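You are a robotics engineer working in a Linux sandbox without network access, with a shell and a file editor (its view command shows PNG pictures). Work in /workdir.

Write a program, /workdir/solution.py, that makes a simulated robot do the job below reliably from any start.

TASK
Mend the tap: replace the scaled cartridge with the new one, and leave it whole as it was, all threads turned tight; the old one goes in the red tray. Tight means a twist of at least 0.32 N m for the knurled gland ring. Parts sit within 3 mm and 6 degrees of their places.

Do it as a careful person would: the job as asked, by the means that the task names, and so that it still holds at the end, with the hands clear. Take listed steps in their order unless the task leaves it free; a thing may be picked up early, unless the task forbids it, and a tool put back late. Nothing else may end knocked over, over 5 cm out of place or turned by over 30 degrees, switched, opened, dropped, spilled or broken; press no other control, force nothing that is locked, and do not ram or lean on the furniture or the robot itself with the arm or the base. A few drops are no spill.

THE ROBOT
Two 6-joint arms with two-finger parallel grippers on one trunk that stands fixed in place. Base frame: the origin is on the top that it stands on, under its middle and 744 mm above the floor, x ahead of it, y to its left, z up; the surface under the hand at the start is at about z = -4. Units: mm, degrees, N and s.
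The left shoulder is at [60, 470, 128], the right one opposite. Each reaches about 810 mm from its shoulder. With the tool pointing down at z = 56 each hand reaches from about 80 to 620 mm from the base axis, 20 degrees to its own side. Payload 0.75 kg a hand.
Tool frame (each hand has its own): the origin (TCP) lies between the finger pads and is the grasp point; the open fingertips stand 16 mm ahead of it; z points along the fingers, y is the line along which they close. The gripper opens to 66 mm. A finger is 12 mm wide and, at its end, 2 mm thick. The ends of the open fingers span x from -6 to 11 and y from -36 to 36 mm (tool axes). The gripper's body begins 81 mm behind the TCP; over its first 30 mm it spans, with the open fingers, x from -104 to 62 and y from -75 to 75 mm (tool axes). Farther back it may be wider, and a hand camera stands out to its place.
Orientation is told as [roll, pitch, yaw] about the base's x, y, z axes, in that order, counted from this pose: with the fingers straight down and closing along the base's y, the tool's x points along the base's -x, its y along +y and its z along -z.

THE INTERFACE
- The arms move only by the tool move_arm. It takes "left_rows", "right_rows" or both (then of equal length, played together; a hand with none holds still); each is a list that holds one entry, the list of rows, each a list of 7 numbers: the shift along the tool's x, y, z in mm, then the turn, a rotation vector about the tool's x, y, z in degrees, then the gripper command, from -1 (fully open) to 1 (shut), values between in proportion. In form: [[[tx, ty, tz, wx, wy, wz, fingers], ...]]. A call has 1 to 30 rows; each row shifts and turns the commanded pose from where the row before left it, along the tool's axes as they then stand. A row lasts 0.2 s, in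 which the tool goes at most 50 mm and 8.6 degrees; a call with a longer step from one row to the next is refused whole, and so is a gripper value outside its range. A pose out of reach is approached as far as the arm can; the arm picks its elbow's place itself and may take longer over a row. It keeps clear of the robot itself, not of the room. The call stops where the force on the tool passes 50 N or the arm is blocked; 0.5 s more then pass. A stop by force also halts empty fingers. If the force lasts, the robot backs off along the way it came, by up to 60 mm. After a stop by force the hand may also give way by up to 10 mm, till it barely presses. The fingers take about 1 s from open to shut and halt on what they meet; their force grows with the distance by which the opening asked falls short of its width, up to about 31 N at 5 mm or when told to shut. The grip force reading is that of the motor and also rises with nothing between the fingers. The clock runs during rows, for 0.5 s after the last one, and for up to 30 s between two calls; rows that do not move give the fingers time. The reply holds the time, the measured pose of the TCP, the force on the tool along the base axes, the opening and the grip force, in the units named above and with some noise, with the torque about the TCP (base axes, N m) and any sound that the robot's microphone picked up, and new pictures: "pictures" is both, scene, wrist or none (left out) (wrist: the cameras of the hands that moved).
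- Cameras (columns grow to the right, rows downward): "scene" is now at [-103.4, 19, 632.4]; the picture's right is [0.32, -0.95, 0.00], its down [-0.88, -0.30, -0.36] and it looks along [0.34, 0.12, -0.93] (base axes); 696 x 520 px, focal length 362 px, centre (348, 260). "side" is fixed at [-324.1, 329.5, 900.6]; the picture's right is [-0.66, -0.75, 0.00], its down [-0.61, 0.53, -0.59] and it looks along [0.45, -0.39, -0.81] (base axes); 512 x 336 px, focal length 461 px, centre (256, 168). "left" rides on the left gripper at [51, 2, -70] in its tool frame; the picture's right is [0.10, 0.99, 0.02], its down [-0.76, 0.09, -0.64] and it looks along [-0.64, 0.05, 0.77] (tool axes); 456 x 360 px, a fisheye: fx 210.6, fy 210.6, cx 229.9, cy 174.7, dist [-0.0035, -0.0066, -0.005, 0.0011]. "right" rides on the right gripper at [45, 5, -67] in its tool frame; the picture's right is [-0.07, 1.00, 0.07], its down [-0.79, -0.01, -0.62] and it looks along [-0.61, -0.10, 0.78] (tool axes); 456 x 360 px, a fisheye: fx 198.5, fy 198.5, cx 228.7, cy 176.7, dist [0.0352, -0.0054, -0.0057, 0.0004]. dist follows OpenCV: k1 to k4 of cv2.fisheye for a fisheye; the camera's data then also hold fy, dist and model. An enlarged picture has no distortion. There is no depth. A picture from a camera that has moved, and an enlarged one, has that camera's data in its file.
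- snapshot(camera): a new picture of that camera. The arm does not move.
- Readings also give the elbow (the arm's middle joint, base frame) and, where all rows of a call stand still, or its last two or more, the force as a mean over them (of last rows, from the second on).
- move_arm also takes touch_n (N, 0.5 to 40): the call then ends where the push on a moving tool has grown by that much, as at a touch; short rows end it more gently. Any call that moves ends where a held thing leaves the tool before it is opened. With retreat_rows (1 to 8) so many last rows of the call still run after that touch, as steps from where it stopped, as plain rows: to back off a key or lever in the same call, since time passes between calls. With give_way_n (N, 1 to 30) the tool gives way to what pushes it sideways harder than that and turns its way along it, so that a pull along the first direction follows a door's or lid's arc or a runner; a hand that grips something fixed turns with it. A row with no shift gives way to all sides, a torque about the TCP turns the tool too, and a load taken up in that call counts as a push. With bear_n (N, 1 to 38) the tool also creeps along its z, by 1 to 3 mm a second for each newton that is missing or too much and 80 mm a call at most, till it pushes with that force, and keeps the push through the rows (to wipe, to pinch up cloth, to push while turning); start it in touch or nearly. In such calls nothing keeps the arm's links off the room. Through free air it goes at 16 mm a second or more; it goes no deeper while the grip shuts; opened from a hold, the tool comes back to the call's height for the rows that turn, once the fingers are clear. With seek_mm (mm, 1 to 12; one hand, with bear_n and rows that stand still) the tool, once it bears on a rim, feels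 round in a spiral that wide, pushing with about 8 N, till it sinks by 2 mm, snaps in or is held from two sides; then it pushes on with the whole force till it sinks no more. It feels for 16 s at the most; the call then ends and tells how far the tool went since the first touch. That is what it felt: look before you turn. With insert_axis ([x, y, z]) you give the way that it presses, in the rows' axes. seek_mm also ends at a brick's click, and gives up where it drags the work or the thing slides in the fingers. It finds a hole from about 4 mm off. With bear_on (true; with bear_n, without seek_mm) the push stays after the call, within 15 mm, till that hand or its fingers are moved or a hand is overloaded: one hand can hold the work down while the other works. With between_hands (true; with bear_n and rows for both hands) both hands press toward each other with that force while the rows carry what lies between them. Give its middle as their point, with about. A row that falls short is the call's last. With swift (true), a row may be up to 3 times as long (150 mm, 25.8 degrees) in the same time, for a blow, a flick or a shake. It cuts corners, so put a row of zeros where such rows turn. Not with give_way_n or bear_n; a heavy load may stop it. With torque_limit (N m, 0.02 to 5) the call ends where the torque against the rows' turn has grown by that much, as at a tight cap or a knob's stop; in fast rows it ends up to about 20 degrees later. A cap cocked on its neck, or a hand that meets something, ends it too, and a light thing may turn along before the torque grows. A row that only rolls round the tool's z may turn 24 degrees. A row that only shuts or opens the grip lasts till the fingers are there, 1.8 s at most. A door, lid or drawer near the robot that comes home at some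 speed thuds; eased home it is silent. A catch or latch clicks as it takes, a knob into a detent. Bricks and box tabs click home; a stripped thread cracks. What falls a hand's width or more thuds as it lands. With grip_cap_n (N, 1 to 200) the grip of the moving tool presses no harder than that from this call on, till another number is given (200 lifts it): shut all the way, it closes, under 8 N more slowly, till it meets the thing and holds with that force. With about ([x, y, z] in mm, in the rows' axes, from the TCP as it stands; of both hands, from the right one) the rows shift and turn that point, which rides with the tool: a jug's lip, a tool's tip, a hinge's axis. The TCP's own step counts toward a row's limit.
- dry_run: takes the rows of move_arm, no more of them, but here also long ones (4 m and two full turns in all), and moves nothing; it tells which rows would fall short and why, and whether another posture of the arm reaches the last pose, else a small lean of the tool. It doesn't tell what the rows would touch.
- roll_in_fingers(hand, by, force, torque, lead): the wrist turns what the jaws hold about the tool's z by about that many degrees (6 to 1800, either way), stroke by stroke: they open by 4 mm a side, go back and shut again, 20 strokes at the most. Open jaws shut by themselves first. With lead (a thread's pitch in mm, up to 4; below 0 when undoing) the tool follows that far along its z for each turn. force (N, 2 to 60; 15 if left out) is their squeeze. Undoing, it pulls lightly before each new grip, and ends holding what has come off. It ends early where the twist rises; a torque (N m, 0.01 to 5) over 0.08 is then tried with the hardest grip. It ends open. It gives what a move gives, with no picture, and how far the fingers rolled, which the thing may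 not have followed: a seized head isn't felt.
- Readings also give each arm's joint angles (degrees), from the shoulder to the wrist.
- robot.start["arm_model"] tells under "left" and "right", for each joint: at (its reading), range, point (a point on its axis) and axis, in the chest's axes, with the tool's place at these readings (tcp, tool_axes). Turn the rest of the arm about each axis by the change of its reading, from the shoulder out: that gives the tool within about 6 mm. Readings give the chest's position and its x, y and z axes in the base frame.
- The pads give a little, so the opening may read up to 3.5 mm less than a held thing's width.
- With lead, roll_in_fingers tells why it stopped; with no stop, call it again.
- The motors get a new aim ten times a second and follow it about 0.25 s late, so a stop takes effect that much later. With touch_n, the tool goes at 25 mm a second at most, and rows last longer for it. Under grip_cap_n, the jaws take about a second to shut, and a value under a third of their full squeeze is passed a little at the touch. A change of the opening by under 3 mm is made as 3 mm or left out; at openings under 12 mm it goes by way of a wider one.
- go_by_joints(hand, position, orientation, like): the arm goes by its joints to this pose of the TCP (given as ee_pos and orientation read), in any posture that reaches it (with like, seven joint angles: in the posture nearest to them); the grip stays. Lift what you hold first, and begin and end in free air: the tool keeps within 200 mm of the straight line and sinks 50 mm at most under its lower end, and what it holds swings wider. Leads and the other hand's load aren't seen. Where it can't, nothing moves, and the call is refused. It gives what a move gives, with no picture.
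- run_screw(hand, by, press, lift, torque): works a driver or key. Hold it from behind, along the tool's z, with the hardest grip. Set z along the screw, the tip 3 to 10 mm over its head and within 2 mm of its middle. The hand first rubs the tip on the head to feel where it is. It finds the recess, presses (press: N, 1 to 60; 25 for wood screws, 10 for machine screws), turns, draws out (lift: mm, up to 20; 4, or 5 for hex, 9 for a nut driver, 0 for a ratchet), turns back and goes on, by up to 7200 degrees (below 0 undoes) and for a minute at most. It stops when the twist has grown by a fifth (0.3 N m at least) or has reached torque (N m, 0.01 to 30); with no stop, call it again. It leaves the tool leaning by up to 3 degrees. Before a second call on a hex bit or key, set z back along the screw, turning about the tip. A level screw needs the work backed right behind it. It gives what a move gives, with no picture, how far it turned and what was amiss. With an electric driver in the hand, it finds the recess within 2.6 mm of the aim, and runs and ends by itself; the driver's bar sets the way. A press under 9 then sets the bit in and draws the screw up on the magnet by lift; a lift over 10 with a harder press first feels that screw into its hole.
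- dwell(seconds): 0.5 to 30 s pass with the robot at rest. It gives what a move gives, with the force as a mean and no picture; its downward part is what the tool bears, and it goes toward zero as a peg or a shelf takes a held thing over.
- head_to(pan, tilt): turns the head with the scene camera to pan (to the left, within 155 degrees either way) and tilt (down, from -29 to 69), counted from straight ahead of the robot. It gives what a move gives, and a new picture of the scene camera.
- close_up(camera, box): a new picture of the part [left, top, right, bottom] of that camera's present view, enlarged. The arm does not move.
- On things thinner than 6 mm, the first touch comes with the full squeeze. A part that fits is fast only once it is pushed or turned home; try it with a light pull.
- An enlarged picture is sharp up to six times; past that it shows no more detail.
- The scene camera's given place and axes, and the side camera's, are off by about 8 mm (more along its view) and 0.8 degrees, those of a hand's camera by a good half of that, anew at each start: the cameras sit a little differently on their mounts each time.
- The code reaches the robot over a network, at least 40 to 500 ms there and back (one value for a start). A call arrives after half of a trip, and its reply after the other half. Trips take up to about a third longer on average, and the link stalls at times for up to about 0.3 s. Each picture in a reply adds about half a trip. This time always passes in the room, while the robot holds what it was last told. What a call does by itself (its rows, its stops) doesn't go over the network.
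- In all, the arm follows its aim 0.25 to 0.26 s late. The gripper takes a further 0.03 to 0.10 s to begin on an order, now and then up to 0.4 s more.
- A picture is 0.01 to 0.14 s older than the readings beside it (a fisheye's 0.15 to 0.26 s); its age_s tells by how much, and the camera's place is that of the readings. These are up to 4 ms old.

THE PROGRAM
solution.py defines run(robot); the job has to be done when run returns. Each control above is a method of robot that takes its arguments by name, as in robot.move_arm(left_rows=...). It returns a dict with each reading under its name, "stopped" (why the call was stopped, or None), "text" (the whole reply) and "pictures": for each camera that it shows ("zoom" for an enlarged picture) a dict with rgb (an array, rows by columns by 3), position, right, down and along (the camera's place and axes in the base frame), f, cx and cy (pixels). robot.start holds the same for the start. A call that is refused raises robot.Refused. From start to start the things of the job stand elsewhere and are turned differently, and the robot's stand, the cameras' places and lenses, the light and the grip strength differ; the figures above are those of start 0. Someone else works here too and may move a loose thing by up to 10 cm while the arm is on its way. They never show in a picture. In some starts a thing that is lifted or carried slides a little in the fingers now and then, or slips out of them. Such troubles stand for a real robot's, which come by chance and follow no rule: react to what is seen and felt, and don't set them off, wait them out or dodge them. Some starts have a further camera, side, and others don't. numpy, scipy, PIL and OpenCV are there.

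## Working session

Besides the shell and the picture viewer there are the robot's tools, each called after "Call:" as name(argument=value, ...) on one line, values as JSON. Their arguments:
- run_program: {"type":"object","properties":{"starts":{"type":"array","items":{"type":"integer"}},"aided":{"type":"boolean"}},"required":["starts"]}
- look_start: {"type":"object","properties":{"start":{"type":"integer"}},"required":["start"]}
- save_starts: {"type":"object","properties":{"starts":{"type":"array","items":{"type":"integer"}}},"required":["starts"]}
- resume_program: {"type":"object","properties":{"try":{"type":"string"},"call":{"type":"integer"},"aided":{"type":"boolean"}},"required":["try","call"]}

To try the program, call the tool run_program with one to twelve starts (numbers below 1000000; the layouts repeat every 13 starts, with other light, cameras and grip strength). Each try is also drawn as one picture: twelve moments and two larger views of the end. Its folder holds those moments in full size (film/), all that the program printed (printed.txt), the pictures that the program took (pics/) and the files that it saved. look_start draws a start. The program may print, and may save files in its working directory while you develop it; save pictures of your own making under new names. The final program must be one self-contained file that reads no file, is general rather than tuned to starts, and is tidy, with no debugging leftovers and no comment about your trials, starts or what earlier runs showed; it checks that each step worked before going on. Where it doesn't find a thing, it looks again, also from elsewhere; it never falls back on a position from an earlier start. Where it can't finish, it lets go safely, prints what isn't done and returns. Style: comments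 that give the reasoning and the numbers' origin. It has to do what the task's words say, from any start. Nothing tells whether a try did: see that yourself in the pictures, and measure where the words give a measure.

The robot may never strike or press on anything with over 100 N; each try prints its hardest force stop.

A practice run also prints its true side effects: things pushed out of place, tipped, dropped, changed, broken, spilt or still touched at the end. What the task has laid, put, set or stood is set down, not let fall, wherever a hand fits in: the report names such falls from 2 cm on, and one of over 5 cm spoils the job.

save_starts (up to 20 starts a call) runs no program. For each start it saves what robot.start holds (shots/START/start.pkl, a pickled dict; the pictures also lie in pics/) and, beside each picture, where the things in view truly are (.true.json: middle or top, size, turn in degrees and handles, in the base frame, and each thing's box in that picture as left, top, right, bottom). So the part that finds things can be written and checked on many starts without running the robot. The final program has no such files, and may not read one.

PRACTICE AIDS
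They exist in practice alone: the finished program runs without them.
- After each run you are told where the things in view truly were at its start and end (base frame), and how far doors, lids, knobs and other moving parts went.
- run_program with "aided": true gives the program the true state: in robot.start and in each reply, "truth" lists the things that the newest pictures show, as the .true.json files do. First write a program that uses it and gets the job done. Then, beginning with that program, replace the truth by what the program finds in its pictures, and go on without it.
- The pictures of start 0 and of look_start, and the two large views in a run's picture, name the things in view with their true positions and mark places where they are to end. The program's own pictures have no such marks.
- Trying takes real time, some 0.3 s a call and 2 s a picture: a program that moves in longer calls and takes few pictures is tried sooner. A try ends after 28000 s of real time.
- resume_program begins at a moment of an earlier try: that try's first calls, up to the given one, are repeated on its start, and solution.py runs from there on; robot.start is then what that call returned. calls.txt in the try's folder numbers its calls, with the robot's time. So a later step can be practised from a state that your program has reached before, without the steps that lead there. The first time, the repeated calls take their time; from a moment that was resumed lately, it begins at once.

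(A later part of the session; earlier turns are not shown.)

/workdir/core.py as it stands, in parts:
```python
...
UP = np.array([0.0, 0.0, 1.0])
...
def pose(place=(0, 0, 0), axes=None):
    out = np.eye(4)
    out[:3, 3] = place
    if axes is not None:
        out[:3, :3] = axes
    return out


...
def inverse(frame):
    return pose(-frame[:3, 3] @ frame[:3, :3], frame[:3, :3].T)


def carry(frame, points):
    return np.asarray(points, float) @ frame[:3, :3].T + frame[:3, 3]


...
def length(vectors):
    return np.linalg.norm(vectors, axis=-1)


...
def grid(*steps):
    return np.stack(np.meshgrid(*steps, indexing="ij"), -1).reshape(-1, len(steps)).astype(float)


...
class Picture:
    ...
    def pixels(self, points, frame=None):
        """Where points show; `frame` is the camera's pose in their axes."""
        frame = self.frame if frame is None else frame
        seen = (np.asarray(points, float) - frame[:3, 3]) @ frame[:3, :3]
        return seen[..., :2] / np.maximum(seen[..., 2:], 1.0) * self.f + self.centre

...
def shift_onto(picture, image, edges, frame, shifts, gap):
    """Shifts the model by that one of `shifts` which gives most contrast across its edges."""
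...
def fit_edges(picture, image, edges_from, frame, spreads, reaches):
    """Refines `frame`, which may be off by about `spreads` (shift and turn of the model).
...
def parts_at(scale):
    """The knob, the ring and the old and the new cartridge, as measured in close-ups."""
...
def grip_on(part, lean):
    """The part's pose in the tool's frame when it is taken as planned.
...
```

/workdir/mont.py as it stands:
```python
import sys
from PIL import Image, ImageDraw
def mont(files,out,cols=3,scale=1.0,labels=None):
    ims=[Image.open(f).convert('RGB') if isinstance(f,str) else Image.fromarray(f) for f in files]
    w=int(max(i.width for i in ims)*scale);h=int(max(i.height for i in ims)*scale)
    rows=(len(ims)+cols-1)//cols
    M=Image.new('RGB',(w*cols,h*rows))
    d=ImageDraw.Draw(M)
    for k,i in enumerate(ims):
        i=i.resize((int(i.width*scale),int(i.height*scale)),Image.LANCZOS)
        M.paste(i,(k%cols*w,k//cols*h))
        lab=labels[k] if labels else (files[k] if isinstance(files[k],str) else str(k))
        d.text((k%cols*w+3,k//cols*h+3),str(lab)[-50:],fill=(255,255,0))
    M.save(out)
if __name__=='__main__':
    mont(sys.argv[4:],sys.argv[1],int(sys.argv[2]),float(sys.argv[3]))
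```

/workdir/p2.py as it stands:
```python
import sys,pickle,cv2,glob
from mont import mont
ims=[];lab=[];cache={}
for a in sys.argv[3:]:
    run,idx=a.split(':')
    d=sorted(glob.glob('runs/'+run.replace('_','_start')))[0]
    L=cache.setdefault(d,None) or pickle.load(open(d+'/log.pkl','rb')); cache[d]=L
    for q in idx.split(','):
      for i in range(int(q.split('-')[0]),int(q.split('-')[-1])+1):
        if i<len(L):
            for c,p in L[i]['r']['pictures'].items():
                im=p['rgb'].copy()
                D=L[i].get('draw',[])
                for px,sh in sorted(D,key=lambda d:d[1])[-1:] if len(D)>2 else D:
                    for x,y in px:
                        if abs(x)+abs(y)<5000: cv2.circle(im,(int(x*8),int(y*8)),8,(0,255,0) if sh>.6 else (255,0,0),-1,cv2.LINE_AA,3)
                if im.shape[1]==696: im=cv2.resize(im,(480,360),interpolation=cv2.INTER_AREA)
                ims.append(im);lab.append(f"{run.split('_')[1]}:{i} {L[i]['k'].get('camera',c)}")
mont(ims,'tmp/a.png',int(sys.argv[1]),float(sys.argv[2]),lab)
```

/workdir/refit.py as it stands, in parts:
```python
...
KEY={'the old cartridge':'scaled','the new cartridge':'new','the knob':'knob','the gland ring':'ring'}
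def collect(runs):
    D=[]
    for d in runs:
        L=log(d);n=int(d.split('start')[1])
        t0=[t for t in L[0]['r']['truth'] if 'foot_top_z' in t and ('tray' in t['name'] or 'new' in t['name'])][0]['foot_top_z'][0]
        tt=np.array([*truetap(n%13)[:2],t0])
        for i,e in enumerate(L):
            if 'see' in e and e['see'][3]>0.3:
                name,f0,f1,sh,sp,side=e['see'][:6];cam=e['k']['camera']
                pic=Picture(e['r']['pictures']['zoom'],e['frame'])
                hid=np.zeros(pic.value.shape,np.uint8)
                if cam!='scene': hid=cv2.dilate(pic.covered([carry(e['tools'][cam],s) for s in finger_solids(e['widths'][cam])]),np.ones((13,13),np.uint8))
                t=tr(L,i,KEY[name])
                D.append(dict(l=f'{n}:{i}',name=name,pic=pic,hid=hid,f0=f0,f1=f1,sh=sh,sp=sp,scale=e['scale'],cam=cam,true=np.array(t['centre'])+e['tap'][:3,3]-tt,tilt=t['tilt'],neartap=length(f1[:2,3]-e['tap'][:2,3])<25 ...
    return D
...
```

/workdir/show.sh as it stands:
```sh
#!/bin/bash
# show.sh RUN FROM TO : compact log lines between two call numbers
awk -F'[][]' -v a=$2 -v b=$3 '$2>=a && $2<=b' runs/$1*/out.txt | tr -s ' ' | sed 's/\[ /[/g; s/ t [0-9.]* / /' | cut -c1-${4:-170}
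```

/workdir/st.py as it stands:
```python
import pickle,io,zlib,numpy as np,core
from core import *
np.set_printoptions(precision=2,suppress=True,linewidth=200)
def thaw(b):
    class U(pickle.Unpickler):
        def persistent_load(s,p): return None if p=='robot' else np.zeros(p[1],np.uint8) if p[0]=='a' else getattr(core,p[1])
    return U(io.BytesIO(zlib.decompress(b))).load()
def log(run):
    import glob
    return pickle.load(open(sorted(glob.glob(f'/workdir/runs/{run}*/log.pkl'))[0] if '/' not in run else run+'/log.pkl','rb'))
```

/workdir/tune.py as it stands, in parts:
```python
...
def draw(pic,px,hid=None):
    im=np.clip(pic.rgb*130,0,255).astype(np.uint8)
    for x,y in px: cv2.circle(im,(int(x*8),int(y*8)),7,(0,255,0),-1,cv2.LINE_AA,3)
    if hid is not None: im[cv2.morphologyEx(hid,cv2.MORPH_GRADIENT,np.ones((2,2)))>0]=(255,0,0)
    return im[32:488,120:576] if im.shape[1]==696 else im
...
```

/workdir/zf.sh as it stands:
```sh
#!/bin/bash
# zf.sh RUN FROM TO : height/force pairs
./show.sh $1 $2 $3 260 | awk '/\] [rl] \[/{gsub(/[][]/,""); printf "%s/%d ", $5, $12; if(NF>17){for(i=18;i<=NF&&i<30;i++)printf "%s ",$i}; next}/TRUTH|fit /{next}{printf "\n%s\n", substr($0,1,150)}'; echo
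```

Call:
run_program(starts=[106,109,113,114], aided=true)

```text
start 106: the program ran to its end; ended at 360 s after 219 calls; force stops 0; side effects: cw cartridge old was dropped, not set down; picture: runs/031_start106/film.png
truly, at the start (base frame, mm): new cartridge middle [158.0, -313.0, 22.0], turned -94.0 degrees; knurled gland ring middle [137.0, -90.0, 88.0], turned 109.0 degrees; blue tap knob middle [137.0, -90.0, 119.0], turned -81.0 degrees; red tray top [48.0, 228.0, -6.0], turned -111.0 degrees; leaflet middle [358.0, -244.0, 125.0], turned -69.0 degrees
truly, at the end (base frame, mm): new cartridge middle [158.0, -313.0, 22.0], turned -94.0 degrees; knurled gland ring middle [19.0, -128.0, -2.0], turned 76.0 degrees; blue tap knob middle [94.0, -221.0, 2.0], turned -147.0 degrees; scaled cartridge middle [117.0, 143.0, 6.0], turned -82.0 degrees; red tray top [48.0, 228.0, -6.0], turned -111.0 degrees; leaflet middle [358.0, -244.0, 125.0], turned -69.0 degrees; red tray middle [48.0, 228.0, 5.0], turned -111.0 degrees
209 bin_old Trouble: stopped in row 8 (left hand): the held thing left the tool; the commanded pose is now the measured one
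TypeError: unsupported operand type(s) for -: 'NoneType' and 'float' ['[212] ===== bin_old']

start 109: the program ran to its end; ended at 735 s after 567 calls; force stops 2, the hardest at 59 N; side effects: cw tap head is still touched; picture: runs/031_start109/film.png
truly, at the start (base frame, mm): new cartridge middle [36.0, -243.0, 24.0], turned -102.0 degrees; knurled gland ring middle [121.0, -21.0, 90.0], turned -5.0 degrees; blue tap knob middle [121.0, -21.0, 122.0], turned -99.0 degrees; red tray top [176.0, 265.0, -4.0], turned -109.0 degrees; leaflet middle [328.0, -225.0, 120.0], turned -85.0 degrees; red tray middle [176.0, 265.0, 7.0], turned -109.0 degrees
truly, at the end (base frame, mm): new cartridge middle [122.0, -21.0, 93.0], turned -111.0 degrees; knurled gland ring middle [121.0, -21.0, 90.0], turned -93.0 degrees; blue tap knob middle [121.0, -21.0, 122.0], turned -101.0 degrees; scaled cartridge middle [175.0, 265.0, 28.0], turned -74.0 degrees; red tray top [176.0, 265.0, -4.0], turned -109.0 degrees; leaflet middle [328.0, -225.0, 120.0], turned -85.0 degrees; red tray middle [176.0, 265.0, 7.0], turned -109.0 degrees
Trouble: row 1 steps farther than a row can; nothing moved
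311 insert_new Trouble: stopped in row 1 (right hand): the force on the tool passed its limit at 59 N (the readings are from after the stop); the commanded pose is now the measured one
Trouble: row 1 steps farther than a row can; nothing moved
511 push_knob Trouble: stopped in row 1 (right hand): the force on the tool passed its limit at 50 N (the readings are from after the stop); the commanded pose is now the measured one
Trouble: row 1 steps farther than a row can; nothing moved
Trouble: row 1 steps farther than a row can; nothing moved
Trouble: row 1 steps farther than a row can; nothing moved
Trouble: row 1 steps farther than a row can; nothing moved
Not done: press the knob on; leave the old cartridge in the red tray; get the hands clear

start 113: the program ran to its end; ended at 646 s after 382 calls; force stops 1, the hardest at 50 N; side effects: none; picture: runs/031_start113/film.png
truly, at the start (base frame, mm): new cartridge middle [63.0, -52.0, 26.0], turned -111.0 degrees; knurled gland ring middle [93.0, 119.0, 92.0], turned -154.0 degrees; blue tap knob middle [93.0, 119.0, 122.0], turned -105.0 degrees; red tray top [248.0, 371.0, -1.0], turned -137.0 degrees; red tray middle [248.0, 371.0, 11.0], turned -137.0 degrees
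truly, at the end (base frame, mm): new cartridge middle [93.0, 119.0, 93.0], turned -140.0 degrees; knurled gland ring middle [241.0, 194.0, 3.0], turned 137.0 degrees; blue tap knob middle [-16.0, 189.0, 7.0], turned -124.0 degrees; scaled cartridge middle [243.0, 371.0, 30.0], turned -48.0 degrees; red tray top [248.0, 370.0, -1.0], turned -137.0 degrees; red tray middle [248.0, 370.0, 11.0], turned -137.0 degrees; leaflet middle [302.0, -105.0, 122.0], turned -92.0 degrees
285 insert_new Trouble: stopped in row 3 (left hand): the force on the tool passed its limit at 50 N (the readings are from after the stop); the commanded pose is now the measured one
365 insert_new Trouble: the new cartridge does not go home
378 insert_new Trouble: the fingers missed the new cartridge
Not done: fit the new cartridge; screw the gland ring tight; press the knob on; leave the old cartridge in the red tray

start 114: the program ran to its end; ended at 676 s after 473 calls; force stops 0; side effects: none; picture: runs/031_start114/film.png
truly, at the start (base frame, mm): new cartridge middle [98.0, -253.0, 26.0], turned -66.0 degrees; knurled gland ring middle [139.0, -104.0, 92.0], turned -123.0 degrees; blue tap knob middle [139.0, -104.0, 122.0], turned -86.0 degrees; red tray top [125.0, 226.0, -1.0], turned -115.0 degrees; leaflet middle [437.0, -69.0, 131.0], turned -69.0 degrees
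truly, at the end (base frame, mm): new cartridge middle [139.0, -103.0, 93.0], turned -68.0 degrees; knurled gland ring middle [139.0, -104.0, 91.0], turned 21.0 degrees; blue tap knob middle [139.0, -104.0, 122.0], turned -85.0 degrees; scaled cartridge middle [120.0, 224.0, 30.0], turned -90.0 degrees; red tray top [125.0, 226.0, -1.0], turned -115.0 degrees; red tray middle [125.0, 226.0, 11.0], turned -115.0 degrees; leaflet middle [437.0, -69.0, 131.0], turned -69.0 degrees
The tap is mended.
```

```bash
cd /workdir; ./show.sh 031_start106 186 211 175; python3 - <<'E'
from st import *
L=log('031_start106')
for i in range(205,len(L)):
    for t in L[i]['r'].get('truth') or []:
        if 'scaled' in t['name']: print(i,t['centre'],t['tilt'],t['yaw']);break
E
rm -f tmp/a.png; python3 p2.py 3 1 031_106:213-218
```

```text
[186] r [161.1 5.6 74.8] [0.3 0.6 8.1] F [1.5 3.7 2.9] Tz -0.02 w 17.8 32.8
[187] r [160.8 5.2 74.1] [0.2 0.6 8.4] F [1. -1.5 1.7] Tz 0.0 w 17.8 33.0
[188] r [160.9 5. 72.7] [-0. 0.7 8.4] F [-0.3 -2.7 5. ] Tz 0.06 w 17.8 33.2
[189] r [160.9 5. 72.7] [-0. 0.7 8.4] F [-1. -3.9 2.1] Tz 0.08 w 17.8 33.0
[190] r [160.9 5. 72.7] [0.1 0.7 8.3] F [3.9 11.6 12.5] Tz -0.01 w 17.8 32.9
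[191] r [160.9 5.1 72.7] [0.1 0.7 8.3] F [-1.4 -5.7 -0.3] Tz -0.01 w 17.8 32.5
[192] r [161.1 5. 72.7] [0.1 0.6 8.2] F [-0.3 -5.2 -1.2] Tz -0.02 w 32.8 0.1
[193] r [161.8 5.9 172.6] [-0.5 0.7 8.3] F [-0.3 0. -7.5] Tz 0.01 w 32.8 0.1
[194] r [269. -393.8 331.5] [-0. -0.5 20. ] F [3.5 2. 1. ] Tz -0.03 w 32.8 0.1
[195] l [275.4 387.1 327.3] [-0.2 0.4 -20.2] F [6.4 -3.8 1.9] Tz 0.05 w 65.9 0.1
[197] l [156.6 4.5 175.4] [0.3 0.2 -148.1] F [-4.1 18.3 -4. ] Tz 0.03 w 65.9 0.2
[198] l [157.8 3.9 113.5] [-0.2 -0. -148.1] F [0.3 -2.9 5.2] Tz -0.02 w 65.9 0.0
[199] SEE standing scaled share 0.71 moved [-0.24 1.14 0.4 ] [0.27 -0.36] centre [159.6 4.3 49.9] tilt 0.5 ([158.0, 3.0, 48.0], 0)
[200] l [157.6 4.2 112.4] [-0.4 0.1 -148.1] F [-1.9 7.1 1.3] Tz 0.05 w 41.0 0.1
[201] l [158. 3.5 103.7] [-0.6 0.1 -148.2] F [1. -2. 5.5] Tz 0.05 w 41.0 0.1
[202] SEE standing scaled share 0.69 moved [-0.35 -0.43 0.41] [0.43 -0.53] centre [159.7 4.9 49.9] tilt 0.7 ([158.0, 3.0, 48.0], 0)
[203] l [158.4 3.4 76.1] [-0.3 0.2 -147.9] F [1.8 -2.9 5.9] Tz 0.02 w 41.0 0.1
[204] l [157.9 3.6 69.8] [0.1 -0.1 -147.9] F [0.3 -3.2 5.4] Tz -0.02 w 41.0 0.1
[205] SEE standing scaled share 0.68 moved [0.26 -0.05 -0.12] [0.19 -0.52] centre [159.5 4.7 49.4] tilt 0.6 ([158.0, 3.0, 48.0], 0)
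[206] l [157.9 3.6 69.8] [0.1 -0.1 -147.9] F [0.5 -1.2 5.9] Tz -0.06 w 17.8 33.0
[207] l [158.1 3.2 77.5] [-0.4 0.1 -148. ] F [-1.6 4.3 -7.6] Tz 0.07 w 17.8 33.6
[208] SEE held scaled share 0.54 moved [0.17 0.16 3.03] [0.69 -2.31] centre [160.3 5. 60.2] tilt 2.2 ([158.0, 3.0, 56.0], 1)
[209] l [159.1 2. 150.3] [-1.1 0.4 -148.1] F [2.8 -11.1 5.7] Tz -0.04 w 0.0 19.0 stopped in row 8 (left hand): the held thing left the tool; the commanded pose is now the meas
[209] TROUBLE stopped in row 8 (left hand): the held thing left the tool; the commanded pose is now the measured one ['bin_old', 'fetch', 'pick_up', 'rise']
[209] TRUTH scaled:[117, 142, 6] y-76 t82 blue:[94, -221, 2] y-147 t0 knurled:[19, -128, -2] y76 t0 new:[158, -313, 22] y-94 t0
[210] l [159.1 2. 150.3] [-1.1 0.4 -148.1] F [0.4 -7.1 -3.4] Tz -0.04 w 0.0 19.3
[211] l [159.1 2. 150.3] [-1.1 0.4 -148.1] F [1.2 -5.4 -3.2] Tz 0.01 w 33.0 0.0
205 [158.0, 3.0, 48.0] 0 -159.0
206 [158.0, 3.0, 48.0] 0 -159.0
207 [158.0, 3.0, 56.0] 1 -159.0
208 [158.0, 3.0, 56.0] 1 -159.0
209 [117.0, 142.0, 6.0] 82 -76.0
210 [117.0, 143.0, 6.0] 82 -82.0
211 [117.0, 143.0, 6.0] 82 -82.0
212 [117.0, 143.0, 6.0] 82 -82.0
213 [117.0, 143.0, 6.0] 82 -82.0
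214 [117.0, 143.0, 6.0] 82 -82.0
215 [117.0, 143.0, 6.0] 82 -82.0
216 [117.0, 143.0, 6.0] 82 -82.0
217 [117.0, 143.0, 6.0] 82 -82.0
218 [117.0, 143.0, 6.0] 82 -82.0
219 [117.0, 143.0, 6.0] 82 -82.0
```

View /workdir/tmp/a.png

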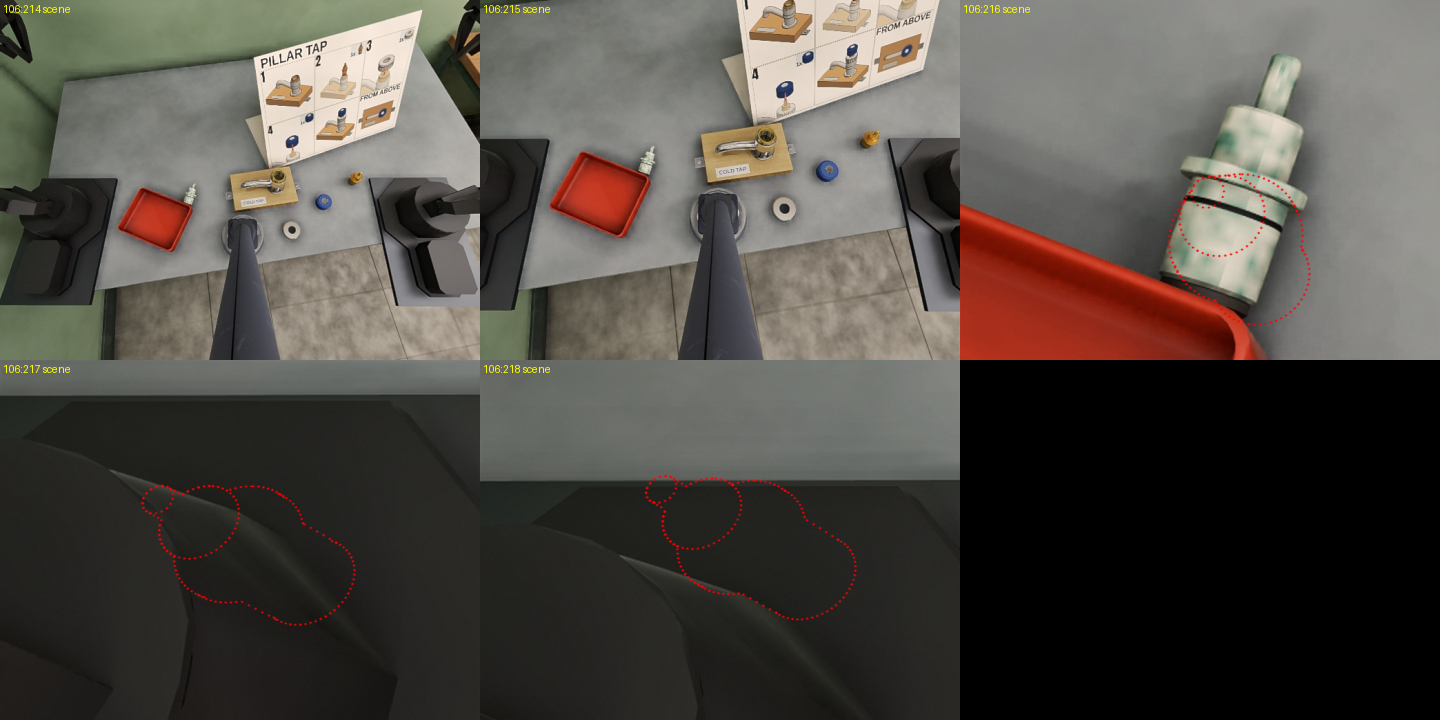

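```bash
cd /workdir && sed -i 's/substr(\$0,1,150)/substr($0,1,135)/' zf.sh; ./zf.sh 031_start109 250 311; ./show.sh 031_start109 306 311 120; ./show.sh 031_start109 478 511 120 | awk 'NR%2==0'; ./show.sh 031_start109 545 567 140 | awk 'NR%3==0||/heard/'; grep -c heard runs/031_start109/out.txt
```

```text
[251] SEE held new share 0.69 moved [-0.87 0.26 0.06] [0.18 0.92] centre [117.1 -20.8 152.5] tilt 1.6 ([121.0, -21.0, 154.0], 1)
147.3/2 
[253] SEE held new share 0.55 moved [-2.81 0.7 1.72] [0.78 2.13] centre [116.5 -23.4 127.6] tilt 3.5 ([121.0, -22.0, 127.0], 1)
139.8/2 143.1/-9 143.9/0 145.5/-2 142.5/3 142.4/5 138.5/4 137.4/0 137.4/4 135.7/4 135.6/8 135.6/7 134.1/7 134.1/9 134.1/10 134./16 134./18 134.1/-2 
[272] SEE held new share 0.81 moved [1.73 -1.05 -1.3 ] [-1.28 -0.52] centre [116.6 -19.9 112.9] tilt 1.4 ([121.0, -20.0, 114.0], 2)
134.1/6 133.6/10 133.2/14 133.1/14 132.7/19 131.5/17 130.2/15 130.1/18 129.2/23 127.7/25 126.8/27 126.7/26 126.4/26 126.6/-3 
[287] SEE held new share 0.71 moved [-0.34 0.19 3.05] [0.26 0.54] centre [116.7 -20.1 108.5] tilt 1.5 ([121.0, -20.0, 110.0], 2)
126.5/15 125.5/14 125.5/3 125.5/7 125.4/11 125.4/13 125.3/13 125.3/16 125.4/21 125.3/25 124.6/26 123.3/32 122.6/30 121.6/33 119.7/33 119.5/30 118./31 116.6/35 114.8/31 113.7/34 112.3/38 111.4/38 110.3/40 
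[310] REFUSED move_arm row 1 steps farther than a row can; nothing moved

[310] REFUSED move_arm row 1 steps farther than a row can; nothing moved

[310] ===== insert_new
111.5/3 stopped in row 1 (right hand): the force on the tool passed 
[311] TROUBLE stopped in row 1 (right hand): the force on the tool passed its limit at 59 N (the readings are from after the stop); the

[306] r [116. -19.9 114.8] [-2.3 -2.6 83.2] F [-2.2 -0.1 31. ] Tz 0.05 w 17.9 32.9
[307] r [115.8 -19.9 113.7] [-2.4 -2.5 83.2] F [-2.2 5.2 34.8] Tz 0.09 w 17.8 33.8
[308] r [115.9 -19.8 112.3] [-2.4 -2.6 83.4] F [-2. 8.4 38.4] Tz 0.04 w 17.8 32.1
[309] r [116.1 -19.8 111.4] [-2.4 -2.6 83.4] F [-2.7 6.3 38.6] Tz 0.06 w 17.8 33.3
[310] r [116.1 -19.7 110.3] [-2.4 -2.6 83.5] F [-2.2 7.7 40.6] Tz 0.02 w 17.8 32.9
[310] REFUSED move_arm row 1 steps farther than a row can; nothing moved
[310] TRUTH scaled:[175, 265, 28] y-74 t0 blue:[142, -156, 5] y-141 t0 knurled:[47, -141, 1] y5 t0 new:[121, -21, 94] y-
[310] REFUSED move_arm row 1 steps farther than a row can; nothing moved
[310] ===== insert_new
[311] r [122.3 -20.1 111.5] [-2.9 -2.7 83.3] F [1.1 7.2 3.8] Tz 0.03 w 49.2 0.0 stopped in row 1 (right hand): the force
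[311] TROUBLE stopped in row 1 (right hand): the force on the tool passed its limit at 59 N (the readings are from after
[311] TRUTH scaled:[175, 265, 28] y-74 t0 blue:[142, -156, 5] y-141 t0 knurled:[47, -141, 1] y5 t0 new:[121, -21, 94] y-
[479] r [117.2 -19.1 131.4] [-0.1 -0.2 82.9] F [-0.9 -1.3 6.3] Tz -0.03 w 39.0 33.3
[481] SEE held knob share 0.79 moved [0.14 -0.02 -0.13] [-0.08 -0.11] centre [117. -20.2 122.7] tilt 0.4 ([121.0, -20.0,
[483] r [116.9 -19. 131.4] [-0.2 -0.2 82.8] F [-0.5 2.3 1.2] Tz 0.02 w 53.0 0.0
[485] r [115.6 -17.4 164.6] [0.1 0.1 82.8] F [1.5 6.5 -4. ] Tz 0.05 w 9.0 0.1
[487] r [116.6 -18.4 154. ] [-0.1 -0. 82.8] F [0. 1.3 4. ] Tz -0.01 w 9.0 0.0
[489] r [116.8 -18.4 150.8] [-0.1 -0.2 82.9] F [1.9 9.5 13.1] Tz 0.05 w 9.0 0.4
[491] r [116.9 -18.3 150.7] [-0.2 -0.2 82.8] F [-0.3 1. 14.5] Tz 0.06 w 9.0 0.0
[493] r [116.9 -18.4 150.8] [-0.2 -0.2 82.8] F [-2. -8.1 6.6] Tz 0.01 w 9.0 0.1
[495] r [116.9 -18.3 150.7] [-0.2 -0.2 82.8] F [0.3 2.9 16.9] Tz -0.01 w 9.0 0.1
[497] r [116.9 -18.3 150.6] [-0.6 -0.3 83.1] F [-0.8 10.3 25.8] Tz -0.04 w 9.0 0.2
[499] r [116.9 -18.4 150.9] [-0.2 -0.4 82.8] F [-3.2 -17.7 -0.2] Tz -0.05 w 9.0 0.0
[501] r [116.9 -18.4 150.7] [-0.2 -0.2 82.9] F [-3.7 -15.3 5.4] Tz -0.05 w 9.0 0.0
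[503] r [116.9 -18.3 150.6] [-0.5 -0.4 83. ] F [1. 12.3 25.7] Tz 0.04 w 9.0 0.0
[505] r [116.9 -18.5 150.6] [-0.8 -0.3 83.2] F [-3.9 -8.6 17.6] Tz 0.05 w 9.2 0.0
[507] r [116.8 -18.3 149.8] [-1.1 -0.2 83.4] F [-3.3 1.9 25.6] Tz -0.04 w 9.3 1.3 heard: snap
[509] r [116.7 -18.2 149.8] [-1.3 -0.3 83.4] F [-3.6 6. 38.9] Tz 0.05 w 9.3 0.9
[510] REFUSED move_arm row 1 steps farther than a row can; nothing moved
[510] REFUSED move_arm row 1 steps farther than a row can; nothing moved
[511] r [140.4 -21.8 151.6] [-3.4 -0.5 82.2] F [1. 10. 8.6] Tz 0.07 w 58.1 0.1 stopped in row 1 (right hand): the force 
[511] TRUTH scaled:[175, 265, 28] y-74 t0 blue:[121, -21, 122] y-101 t0 knurled:[121, -21, 90] y-93 t0 new:[122, -21, 93
[547] r [117.9 -18.6 149.6] [-0.2 -0.2 82.7] F [0.1 3.6 16.6] Tz -0.02 w 9.0 0.1
[550] r [118. -18.6 149.6] [-0.5 -0.2 82.8] F [-1.4 -1.8 23.6] Tz 0.04 w 9.2 0.2
[553] r [117.9 -18.5 149.6] [-0.9 -0.2 83.2] F [-2.3 2.4 30.2] Tz -0.05 w 9.3 0.9
[555] REFUSED move_arm row 1 steps farther than a row can; nothing moved
[555] ===== withdraw
[555] REFUSED move_arm row 1 steps farther than a row can; nothing moved
[555] TRUTH scaled:[175, 265, 28] y-74 t0 blue:[121, -21, 122] y-101 t0 knurled:[121, -21, 90] y-93 t0 new:[122, -21, 93] y-111 t0
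[555] REFUSED move_arm row 1 steps farther than a row can; nothing moved
[555] survey [117.37 -20.64 -6.82] 99.62 [-1.16 7.13 11.13 -0.28 -0.05 -0.88] [-0.35 -2.49 -1.07 0.09 -0.01 0.08] [0.89 0.25 0.15 -0.45 2.51
2
```

```bash
cd /workdir && ./zf.sh 031_start113 218 380 | cut -c1-420; rm -f tmp/a.png; python3 p2.py 4 .75 031_113:$(grep "SEE.*new" runs/031_start113/out.txt | sed 's/\].*//;s/\[//' | awk '$1>225' | head -8 | paste -sd,)
```

```text
49.6/0 
[219] SEE standing new share 0.86 moved [0.83 0.16 -0.07] [0.07 -0.57] centre [67.1 -54.2 28.3] tilt 0.6 ([63.0, -52.0, 26.0], 0)
49.6/0 55.2/-7 
[222] SEE held new share 0.74 moved [-0.18 0.83 0.39] [1.34 -0.66] centre [65.6 -54.5 34.4] tilt 1.7 ([62.0, -53.0, 32.0], 2)
183.1/-11 182.4/2 
[227] SEE held new share 0.82 moved [-0.58 0.56 -0.02] [0.5 0.75] centre [96.6 117.4 161.6] tilt 1.2 ([93.0, 118.0, 160.0], 1)
156.5/5 
[229] SEE held new share 0.76 moved [0.71 -0.08 0.03] [-0.1 -0.82] centre [97. 116.7 135.7] tilt 1.2 ([93.0, 118.0, 134.0], 1)
148.3/4 147./0 146.9/4 143.2/3 143.5/2 142.4/2 140.8/5 140.3/3 138.3/7 138.3/2 138./7 136.4/5 136.4/2 136.4/9 136.1/17 135.2/18 135.2/13 135.1/-7 
[248] SEE held new share 0.85 moved [-0.81 -0.48 0.43] [-0.64 0.56] centre [96.3 118.2 114.7] tilt 0.6 ([93.0, 119.0, 113.0], 1)
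135.1/2 135./3 135./9 135.1/13 134.1/16 132.2/14 132./21 132.1/23 132./26 131.2/29 130.8/31 130.7/27 130.6/-5 
[262] SEE held new share 0.86 moved [-0.34 -0.04 0.2 ] [-0.12 0.21] centre [96.7 117.7 110.4] tilt 1.0 ([93.0, 118.0, 108.0], 1)
130.6/12 130.3/8 130.3/-3 130.3/9 130.3/11 130.2/19 130.2/19 129.6/29 129.5/26 129.3/28 128.2/30 128.2/27 128.2/28 126.9/30 125.2/33 123.8/28 121.1/34 120.9/23 120.6/29 118.5/34 118.3/32 116.3/30 115.9/0 stopped in row 3 (left hand): the force on the tool passed 
[285] TROUBLE stopped in row 3 (left hand): the force on the tool passed its limit at 50 N (the readings are from after the stop); the 
115.9/-18 118./-7 188.9/-9 
[288] ===== insert_new
190.1/-4 186.8/6 
[293] SEE in_tap new share 0.46 moved [-0.06 4.56 11.86] [-0.33 0.94] centre [96.4 122.6 106.4] tilt 1.0 ([93.0, 119.0, 93.0], 1)
125.5/7 118.1/7 115.4/2 115.3/5 115.3/15 115.3/14 115.3/18 115.3/19 115.1/-8 
[303] SEE held new share 0.67 moved [-0.04 -1.5 1.72] [-1.91 -0.85] centre [96.2 118.3 96.2] tilt 1.8 ([93.0, 119.0, 93.0], 1)
115.2/-6 115.2/3 115.1/9 115.1/12 115.2/17 115.2/15 115.2/25 115.1/29 115.1/25 115.1/25 115.1/35 115./-4 
[316] SEE held new share 0.61 moved [-0.82 -0.43 0.36] [-0.26 0.68] centre [95.7 118.6 96.4] tilt 2.3 ([93.0, 119.0, 93.0], 0)
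115./9 115.1/10 115.1/3 115./12 115.1/16 115.1/25 115./20 115./31 115./35 115./38 114.9/42 114.9/-13 
[329] SEE held new share 0.48 moved [-0.33 0.38 0.47] [0.48 -0.05] centre [95.5 118.9 96.7] tilt 1.7 ([93.0, 119.0, 93.0], 0)
114.9/13 114.8/20 114.8/15 114.8/13 114.8/19 114.8/23 114.8/22 114.8/28 114.8/29 114.8/32 114.8/33 114.9/26 114.9/30 114.8/34 114.8/41 114.6/-2 
[346] SEE held new share 0.54 moved [-0.29 0.52 0.28] [0.8 0.29] centre [95.3 118.7 96.3] tilt 1.9 ([93.0, 119.0, 93.0], 0)
114.7/23 114.6/28 114.7/-3 114.6/11 114.6/12 114.6/16 114.7/19 114.6/21 114.6/23 114.7/32 114.7/27 114.7/31 114.6/30 114.6/34 114.6/41 114.4/-7 
[363] SEE held new share 0.63 moved [0.45 0.22 0.46] [0.21 -0.57] centre [95.4 118.6 96.5] tilt 1.7 ([93.0, 119.0, 93.0], 0)
114.4/33 114.2/20 
[365] TROUBLE the new cartridge does not go home ['insert_new']
114.1/-1 114./-3 187./-10 
[368] ===== insert_new
187.6/-9 184.7/-6 
[373] SEE in_tap new share 0.53 moved [0.12 4.61 12.4 ] [-0.49 -0.29] centre [96. 122.7 106.8] tilt 0.6 ([93.0, 119.0, 93.0], 0)
132.7/6 127.2/6 128.6/-3 127.4/1 127.9/0 
[378] TROUBLE the fingers missed the new cartridge ['insert_new', 'bring', 'grasp_in_tap', 'close_on']
127.9/0 127.9/-1 
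```

View /workdir/tmp/a.png

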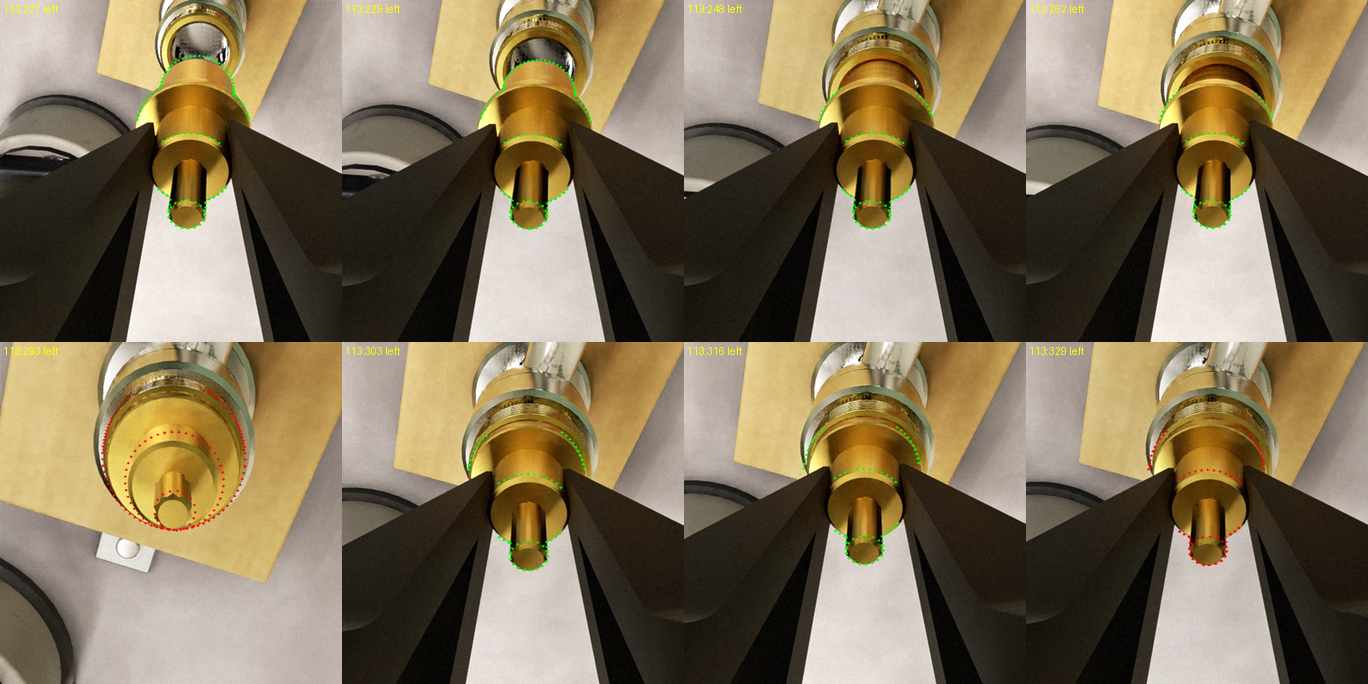

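```bash
cd /workdir && ./show.sh 031_start113 280 285 110; cat > q.py <<'E'
from refit import *
import refit
D=collect(sorted(glob.glob('runs/031_*')))
R={}
for d in D:
    part=[p for p in parts_at(d['scale']) if p.name==d['name']][0]
    n,i=d['l'].split(':')
    h=d['true'][2]-{'knob':12.5,'ring':8}.get(KEY[d['name']],31.25)*d['scale']-part.seat-d['tap'][2,3]
    if not d['neartap'] or h>22: continue
    intap=d['sp'][0]==0.5
    pic,hid=d['pic'],d['hid'];o=[]
    for rim,sp,reaches in ((97,d['sp'],(10,7,5)),(97,[.1,.1,1,.1,.1,.01],(7,5)),(103,[.1,.1,1,.1,.1,.01],(7,5)),(103,[.1,.1,1,.1,.1,.01],(10,7,5))):
        def edges(seen):
            p,t=part.edges(pic,seen,hid);q=carry(inverse(d['tap'])@pic.frame@inverse(seen),p)/d['scale']
            f=(length(q[:,:2])>17)|(q[:,2]>rim);return p[f],t[f]
        F=inverse(d['f0'])@pic.frame;st=np.arange(-1,1.1,.5)
        F=shift_onto(pic,pic.rgb,edges(F),F,grid(st,st,np.arange(-1,24)) if intap else grid(st,st,np.arange(-7,7.1,.5)),4)
        F,_,sh=fit_edges(pic,pic.rgb,edges,F,sp,reaches)
        o+=[sh,(pic.frame@inverse(F))[2,3]-part.seat-d['tap'][2,3]-h]
    R.setdefault((KEY[d['name']],intap),[]).append(o)
for k,v in sorted(R.items()):
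    v=np.array(v);print(*k,len(v),' | '.join('%.2f %.2f e %.1f %.1f %.1f'%(v[:,j].min(),v[:,j].mean(),v[:,j+1].min(),v[:,j+1].mean(),v[:,j+1].max()) for j in (0,2,4,6)))
E
sed -i "s/dict(l=f/dict(tap=e['tap'],l=f/" refit.py; python3 q.py; for s in 109 113; do a=$(grep "===== bin" runs/031_start$s/out.txt | tr -dc 0-9); ./zf.sh 031_start$s $((a+4)) $((a+42)) | sed 's/moved.*centre//; s/SEE held scaled share//' | tr '\n' ' ' | cut -c1-1100; echo; done
```

```text
[280] l [97.7 116.5 120.9] [-1.8 0.2 -83.7] F [1. 13.1 23.5] Tz -0.02 w 17.2 33.0
[281] l [97.9 116.5 120.6] [-1.8 0.2 -83.7] F [3.9 3.9 29.3] Tz 0.04 w 17.2 33.2
[282] l [98. 116.5 118.5] [-1.8 0.1 -83.6] F [4.1 -4.8 34. ] Tz 0.0 w 17.2 32.9
[283] l [98. 116.3 118.3] [-1.9 0.1 -83.6] F [2.5 -0.2 32.2] Tz 0.05 w 17.2 33.4
[284] l [98. 116.3 116.3] [-2. 0.3 -83.6] F [2. 5.5 30.5] Tz 0.04 w 17.4 32.9
[285] l [97.6 116.2 115.9] [-2.2 0.2 -83.6] F [-0.5 -0.1 0.4] Tz -0.01 w 17.4 32.9 stopped in row 3 (left hand
[285] TROUBLE stopped in row 3 (left hand): the force on the tool passed its limit at 50 N (the readings are f
[285] TRUTH scaled:[243, 371, 30] y-48 t0 blue:[-16, 189, 7] y-124 t0 knurled:[241, 194, 3] y137 t0 new:[93, 1
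knob False 3 0.79 0.81 e -1.3 -1.1 -0.7 | 0.79 0.82 e -1.3 -1.0 -0.6 | 0.79 0.82 e -1.3 -1.0 -0.6 | 0.80 0.82 e -1.3 -1.0 -0.6
knob True 5 0.82 0.84 e -1.3 -0.7 -0.1 | 0.84 0.84 e -1.3 -0.8 -0.1 | 0.84 0.84 e -1.3 -0.8 -0.1 | 0.82 0.83 e -1.3 -0.8 -0.1
new False 11 0.44 0.61 e -2.9 0.8 6.9 | 0.42 0.59 e -3.9 -0.8 1.0 | 0.53 0.70 e -4.4 -1.3 0.5 | 0.58 0.71 e -4.4 -1.3 0.4
new True 3 0.33 0.45 e 1.9 7.6 10.7 | 0.38 0.54 e -2.9 -1.5 -0.4 | 0.64 0.69 e -2.3 -0.3 1.3 | 0.64 0.69 e -2.3 -0.3 1.3
ring False 30 0.65 0.71 e -2.9 -1.7 -0.9 | 0.48 0.70 e -2.8 -1.6 -0.8 | 0.48 0.70 e -2.8 -1.6 -0.8 | 0.63 0.70 e -2.8 -1.6 -0.8
ring True 4 0.72 0.75 e -1.0 -0.8 -0.6 | 0.73 0.75 e -1.5 -0.9 -0.5 | 0.73 0.75 e -1.5 -0.9 -0.5 | 0.72 0.75 e -1.4 -0.9 -0.5
scaled False 16 0.38 0.47 e 0.8 8.4 14.0 | 0.31 0.46 e -2.8 3.5 9.7 | 0.31 0.46 e -1.9 3.6 9.7 | 0.29 0.45 e -1.9 3.6 9.7
scaled True 4 0.44 0.48 e 1.2 6.9 11.5 | 0.54 0.58 e -1.4 -0.7 0.0 | 0.46 0.53 e -1.4 -0.1 2.0 | 0.47 0.53 e -1.4 -0.0 2.5
176.8/-4  [152] SEE in_tap scaled share 0.45  [116. -23.2 98.8] tilt 1.5 ([121.0, -21.0, 93.0], 0) 117.9/5 113.9/5 113.3/6 114.1/-15 116.2/-17  [158]  0.66  [115.9 -27.7 101.3] tilt 5.0 ([121.0, -22.0, 95.0], 4) 116.3/-9 116.3/-9  [161]  0.49  [115.4 -27.3 102.7] tilt 5.6 ([121.0, -21.0, 95.0], 2) 116.6/-20 120.4/-17  [164]  0.68  [115.6 -30. 107. ] tilt 5.8 ([121.0, -22.0, 98.0], 4) 120.4/-12 121.6/-12  [167]  0.42  [115.5 -34.6 114.2] tilt 6.7 ([121.0, -22.0, 99.0], 3) 122.6/-22 128.2/-18  [170]  0.46  [114.9 -30.3 113. ] tilt 5.5 ([121.0, -22.0, 104.0], 4) 128.1/-5 128.2/-8 128.4/-3 128.6/-19 130.5/-16 130.5/-23 133.2/-23 134.1/-23 134.8/-24 135.2/-18 135.4/-23 138.1/-20 139.3/-16 158.4/-4 174.4/-9  [186]  0.34  [110. -24. 159.3] tilt 8.2 ([117.0, -15.0, 148.0], 7)  

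184.9/5  [159] SEE in_tap scaled share 0.46  [96.4 122.7 107.8] tilt 0.9 ([93.0, 119.0, 93.0], 0) 122.7/7 114.7/7 114.3/5 116.1/-19 123.1/-16  [165]  0.62  [97.1 121.8 108.1] tilt 2.1 ([93.0, 119.0, 102.0], 1) 123.5/-11 123.8/-11  [168]  0.47  [96.6 123.4 111.9] tilt 2.0 ([93.0, 118.0, 103.0], 0) 124.5/-21 133.8/-13  [171]  0.59  [96.6 120.4 116.9] tilt 2.6 ([93.0, 120.0, 113.0], 1) 137.7/-5  [173]  0.51  [96. 123.2 124.2] tilt 2.8 ([92.0, 120.0, 117.0], 0) 137.8/-4 138./-7 140.7/-9 142.8/-10 143.3/-8 146.4/-7 147./-7 148.1/-5 179.6/-9  [183]  0.66  [94.7 119.4 161.6] tilt 1.7 ([91.0, 120.0, 158.0], 0) 187.9/1 70.3/7  [188]  0.87  [250.1 367.3 52.8] tilt 0.3 ([246.0, 370.0, 48.0], 2) 54.9/7 52.6/0 52.2/11 52.2/18 52.3/20 52.5/0  
```

```bash
cd /workdir && cat > q.py <<'E'
from refit import *
D=[d for d in collect(sorted(glob.glob('runs/03[01]_*'))) if d['kind']=='held' and d['sp'][0]!=.5]
R={};W=[]
V=[([4,1,4,1.5,3,.01],7),([.3,.2,1,.3,1,.01],2),([.15,.15,1,.2,.5,.01],2),([.1,.1,.5,.1,.3,.01],1)]
for d in D:
    part=[p for p in parts_at(d['scale']) if p.name==d['name']][0]
    h=d['true'][2]-{'knob':12.5,'ring':8}.get(KEY[d['name']],31.25)*d['scale']-part.seat-d['tap'][2,3]
    if (d['neartap'] and h<22 and 'cart' in d['name']) or d['tool'][2,2]>-.99: continue
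    pic,hid=d['pic'],d['hid'];o=[];piv=pose(UP*(part.hold+5))
    def edges(seen):
        p,t=part.edges(pic,piv@seen,hid);return p-piv[:3,3],t
    for sp,xs in V:
        F=inverse(d['tool']@grip_on(part,0)@piv)@pic.frame
        F=shift_onto(pic,pic.rgb,edges(F),F,grid(np.arange(-xs,xs+.1,.5),[-.5,0,.5],np.arange(-8,4.1,.5)),4)
        F,_,sh=fit_edges(pic,pic.rgb,edges,F,sp,(10,7,5))
        Q=pic.frame@inverse(piv@F);toward=d['tool'][:3,0]
        er=carry(Q,UP*{'knob':12.5,'ring':8}.get(KEY[d['name']],31.25)*d['scale'])-d['true']
        o+=[sh,er@toward,er[2],np.degrees(np.arccos(Q[2,2]))-d['tilt']]
    if 'old' in d['name']: W.append((sh,draw(pic,pic.pixels(edges(F)[0],F)),d['l']))
    R.setdefault((KEY[d['name']],d['neartap']),[]).append(o)
for k,v in sorted(R.items()):
    v=np.array(v);print(*k,len(v),' | '.join('%.2f x%.1f±%.1f z%.1f±%.1f t%.1f'%(v[:,j].min(),v[:,j+1].mean(),v[:,j+1].std(),v[:,j+2].mean(),v[:,j+2].std(),abs(v[:,j+3]).max()) for j in range(0,4*len(V),4)))
W.sort(key=lambda w:w[0]);mont([w[1] for w in W[:4]],'tmp/a.png',4,.75,[w[2] for w in W])
E
sed -i "s/dict(tap=e/dict(tool=e['tools'][side],tap=e/" refit.py; rm tmp/a.png; python3 q.py
```

```text
knob False 21 0.76 x0.2±1.6 z-0.7±0.9 t0.9 | 0.76 x0.2±1.6 z-0.7±0.9 t0.8 | 0.77 x0.2±1.6 z-0.7±0.9 t0.7 | 0.70 x0.3±1.6 z-0.7±0.9 t0.7
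knob True 34 0.72 x0.1±0.5 z-0.4±0.8 t0.8 | 0.71 x0.1±0.5 z-0.4±0.8 t0.9 | 0.60 x0.2±0.5 z-0.4±0.9 t0.8 | 0.40 x0.4±0.8 z-0.2±1.3 t1.3
new False 7 0.76 x-0.3±1.8 z-1.4±1.1 t1.5 | 0.78 x-0.4±1.8 z-1.6±1.1 t1.3 | 0.72 x-0.5±1.8 z-1.9±1.1 t1.2 | 0.62 x-0.3±1.9 z-1.5±1.4 t1.6
new True 15 0.47 x-0.1±0.7 z-1.3±0.9 t2.5 | 0.46 x-0.3±0.5 z-1.8±1.0 t3.2 | 0.42 x-0.6±0.6 z-2.1±1.1 t3.2 | 0.43 x-0.3±0.8 z-1.7±1.3 t2.1
ring False 20 0.58 x-0.2±1.7 z-1.1±1.1 t0.8 | 0.57 x-0.2±1.7 z-1.1±0.9 t2.4 | 0.55 x-0.2±1.7 z-1.1±1.0 t0.9 | 0.63 x-0.1±1.7 z-1.0±0.8 t2.3
ring True 56 0.45 x-0.4±0.8 z-1.5±1.0 t6.3 | 0.46 x-0.1±0.5 z-1.4±0.8 t4.5 | 0.45 x-0.2±0.7 z-1.5±0.9 t1.6 | 0.65 x-0.0±0.3 z-1.3±0.7 t0.8
scaled False 12 0.47 x0.9±1.2 z0.4±1.9 t5.0 | 0.46 x0.5±1.1 z-0.5±1.6 t4.6 | 0.33 x0.1±1.2 z-1.0±1.8 t5.5 | 0.41 x-0.0±1.2 z-1.3±1.6 t9.0
scaled True 9 0.44 x1.5±1.3 z0.5±1.6 t5.4 | 0.38 x0.8±1.0 z-1.0±1.1 t5.5 | 0.37 x0.5±1.1 z-1.4±1.4 t5.7 | 0.29 x0.5±0.6 z-1.2±1.4 t5.3
```

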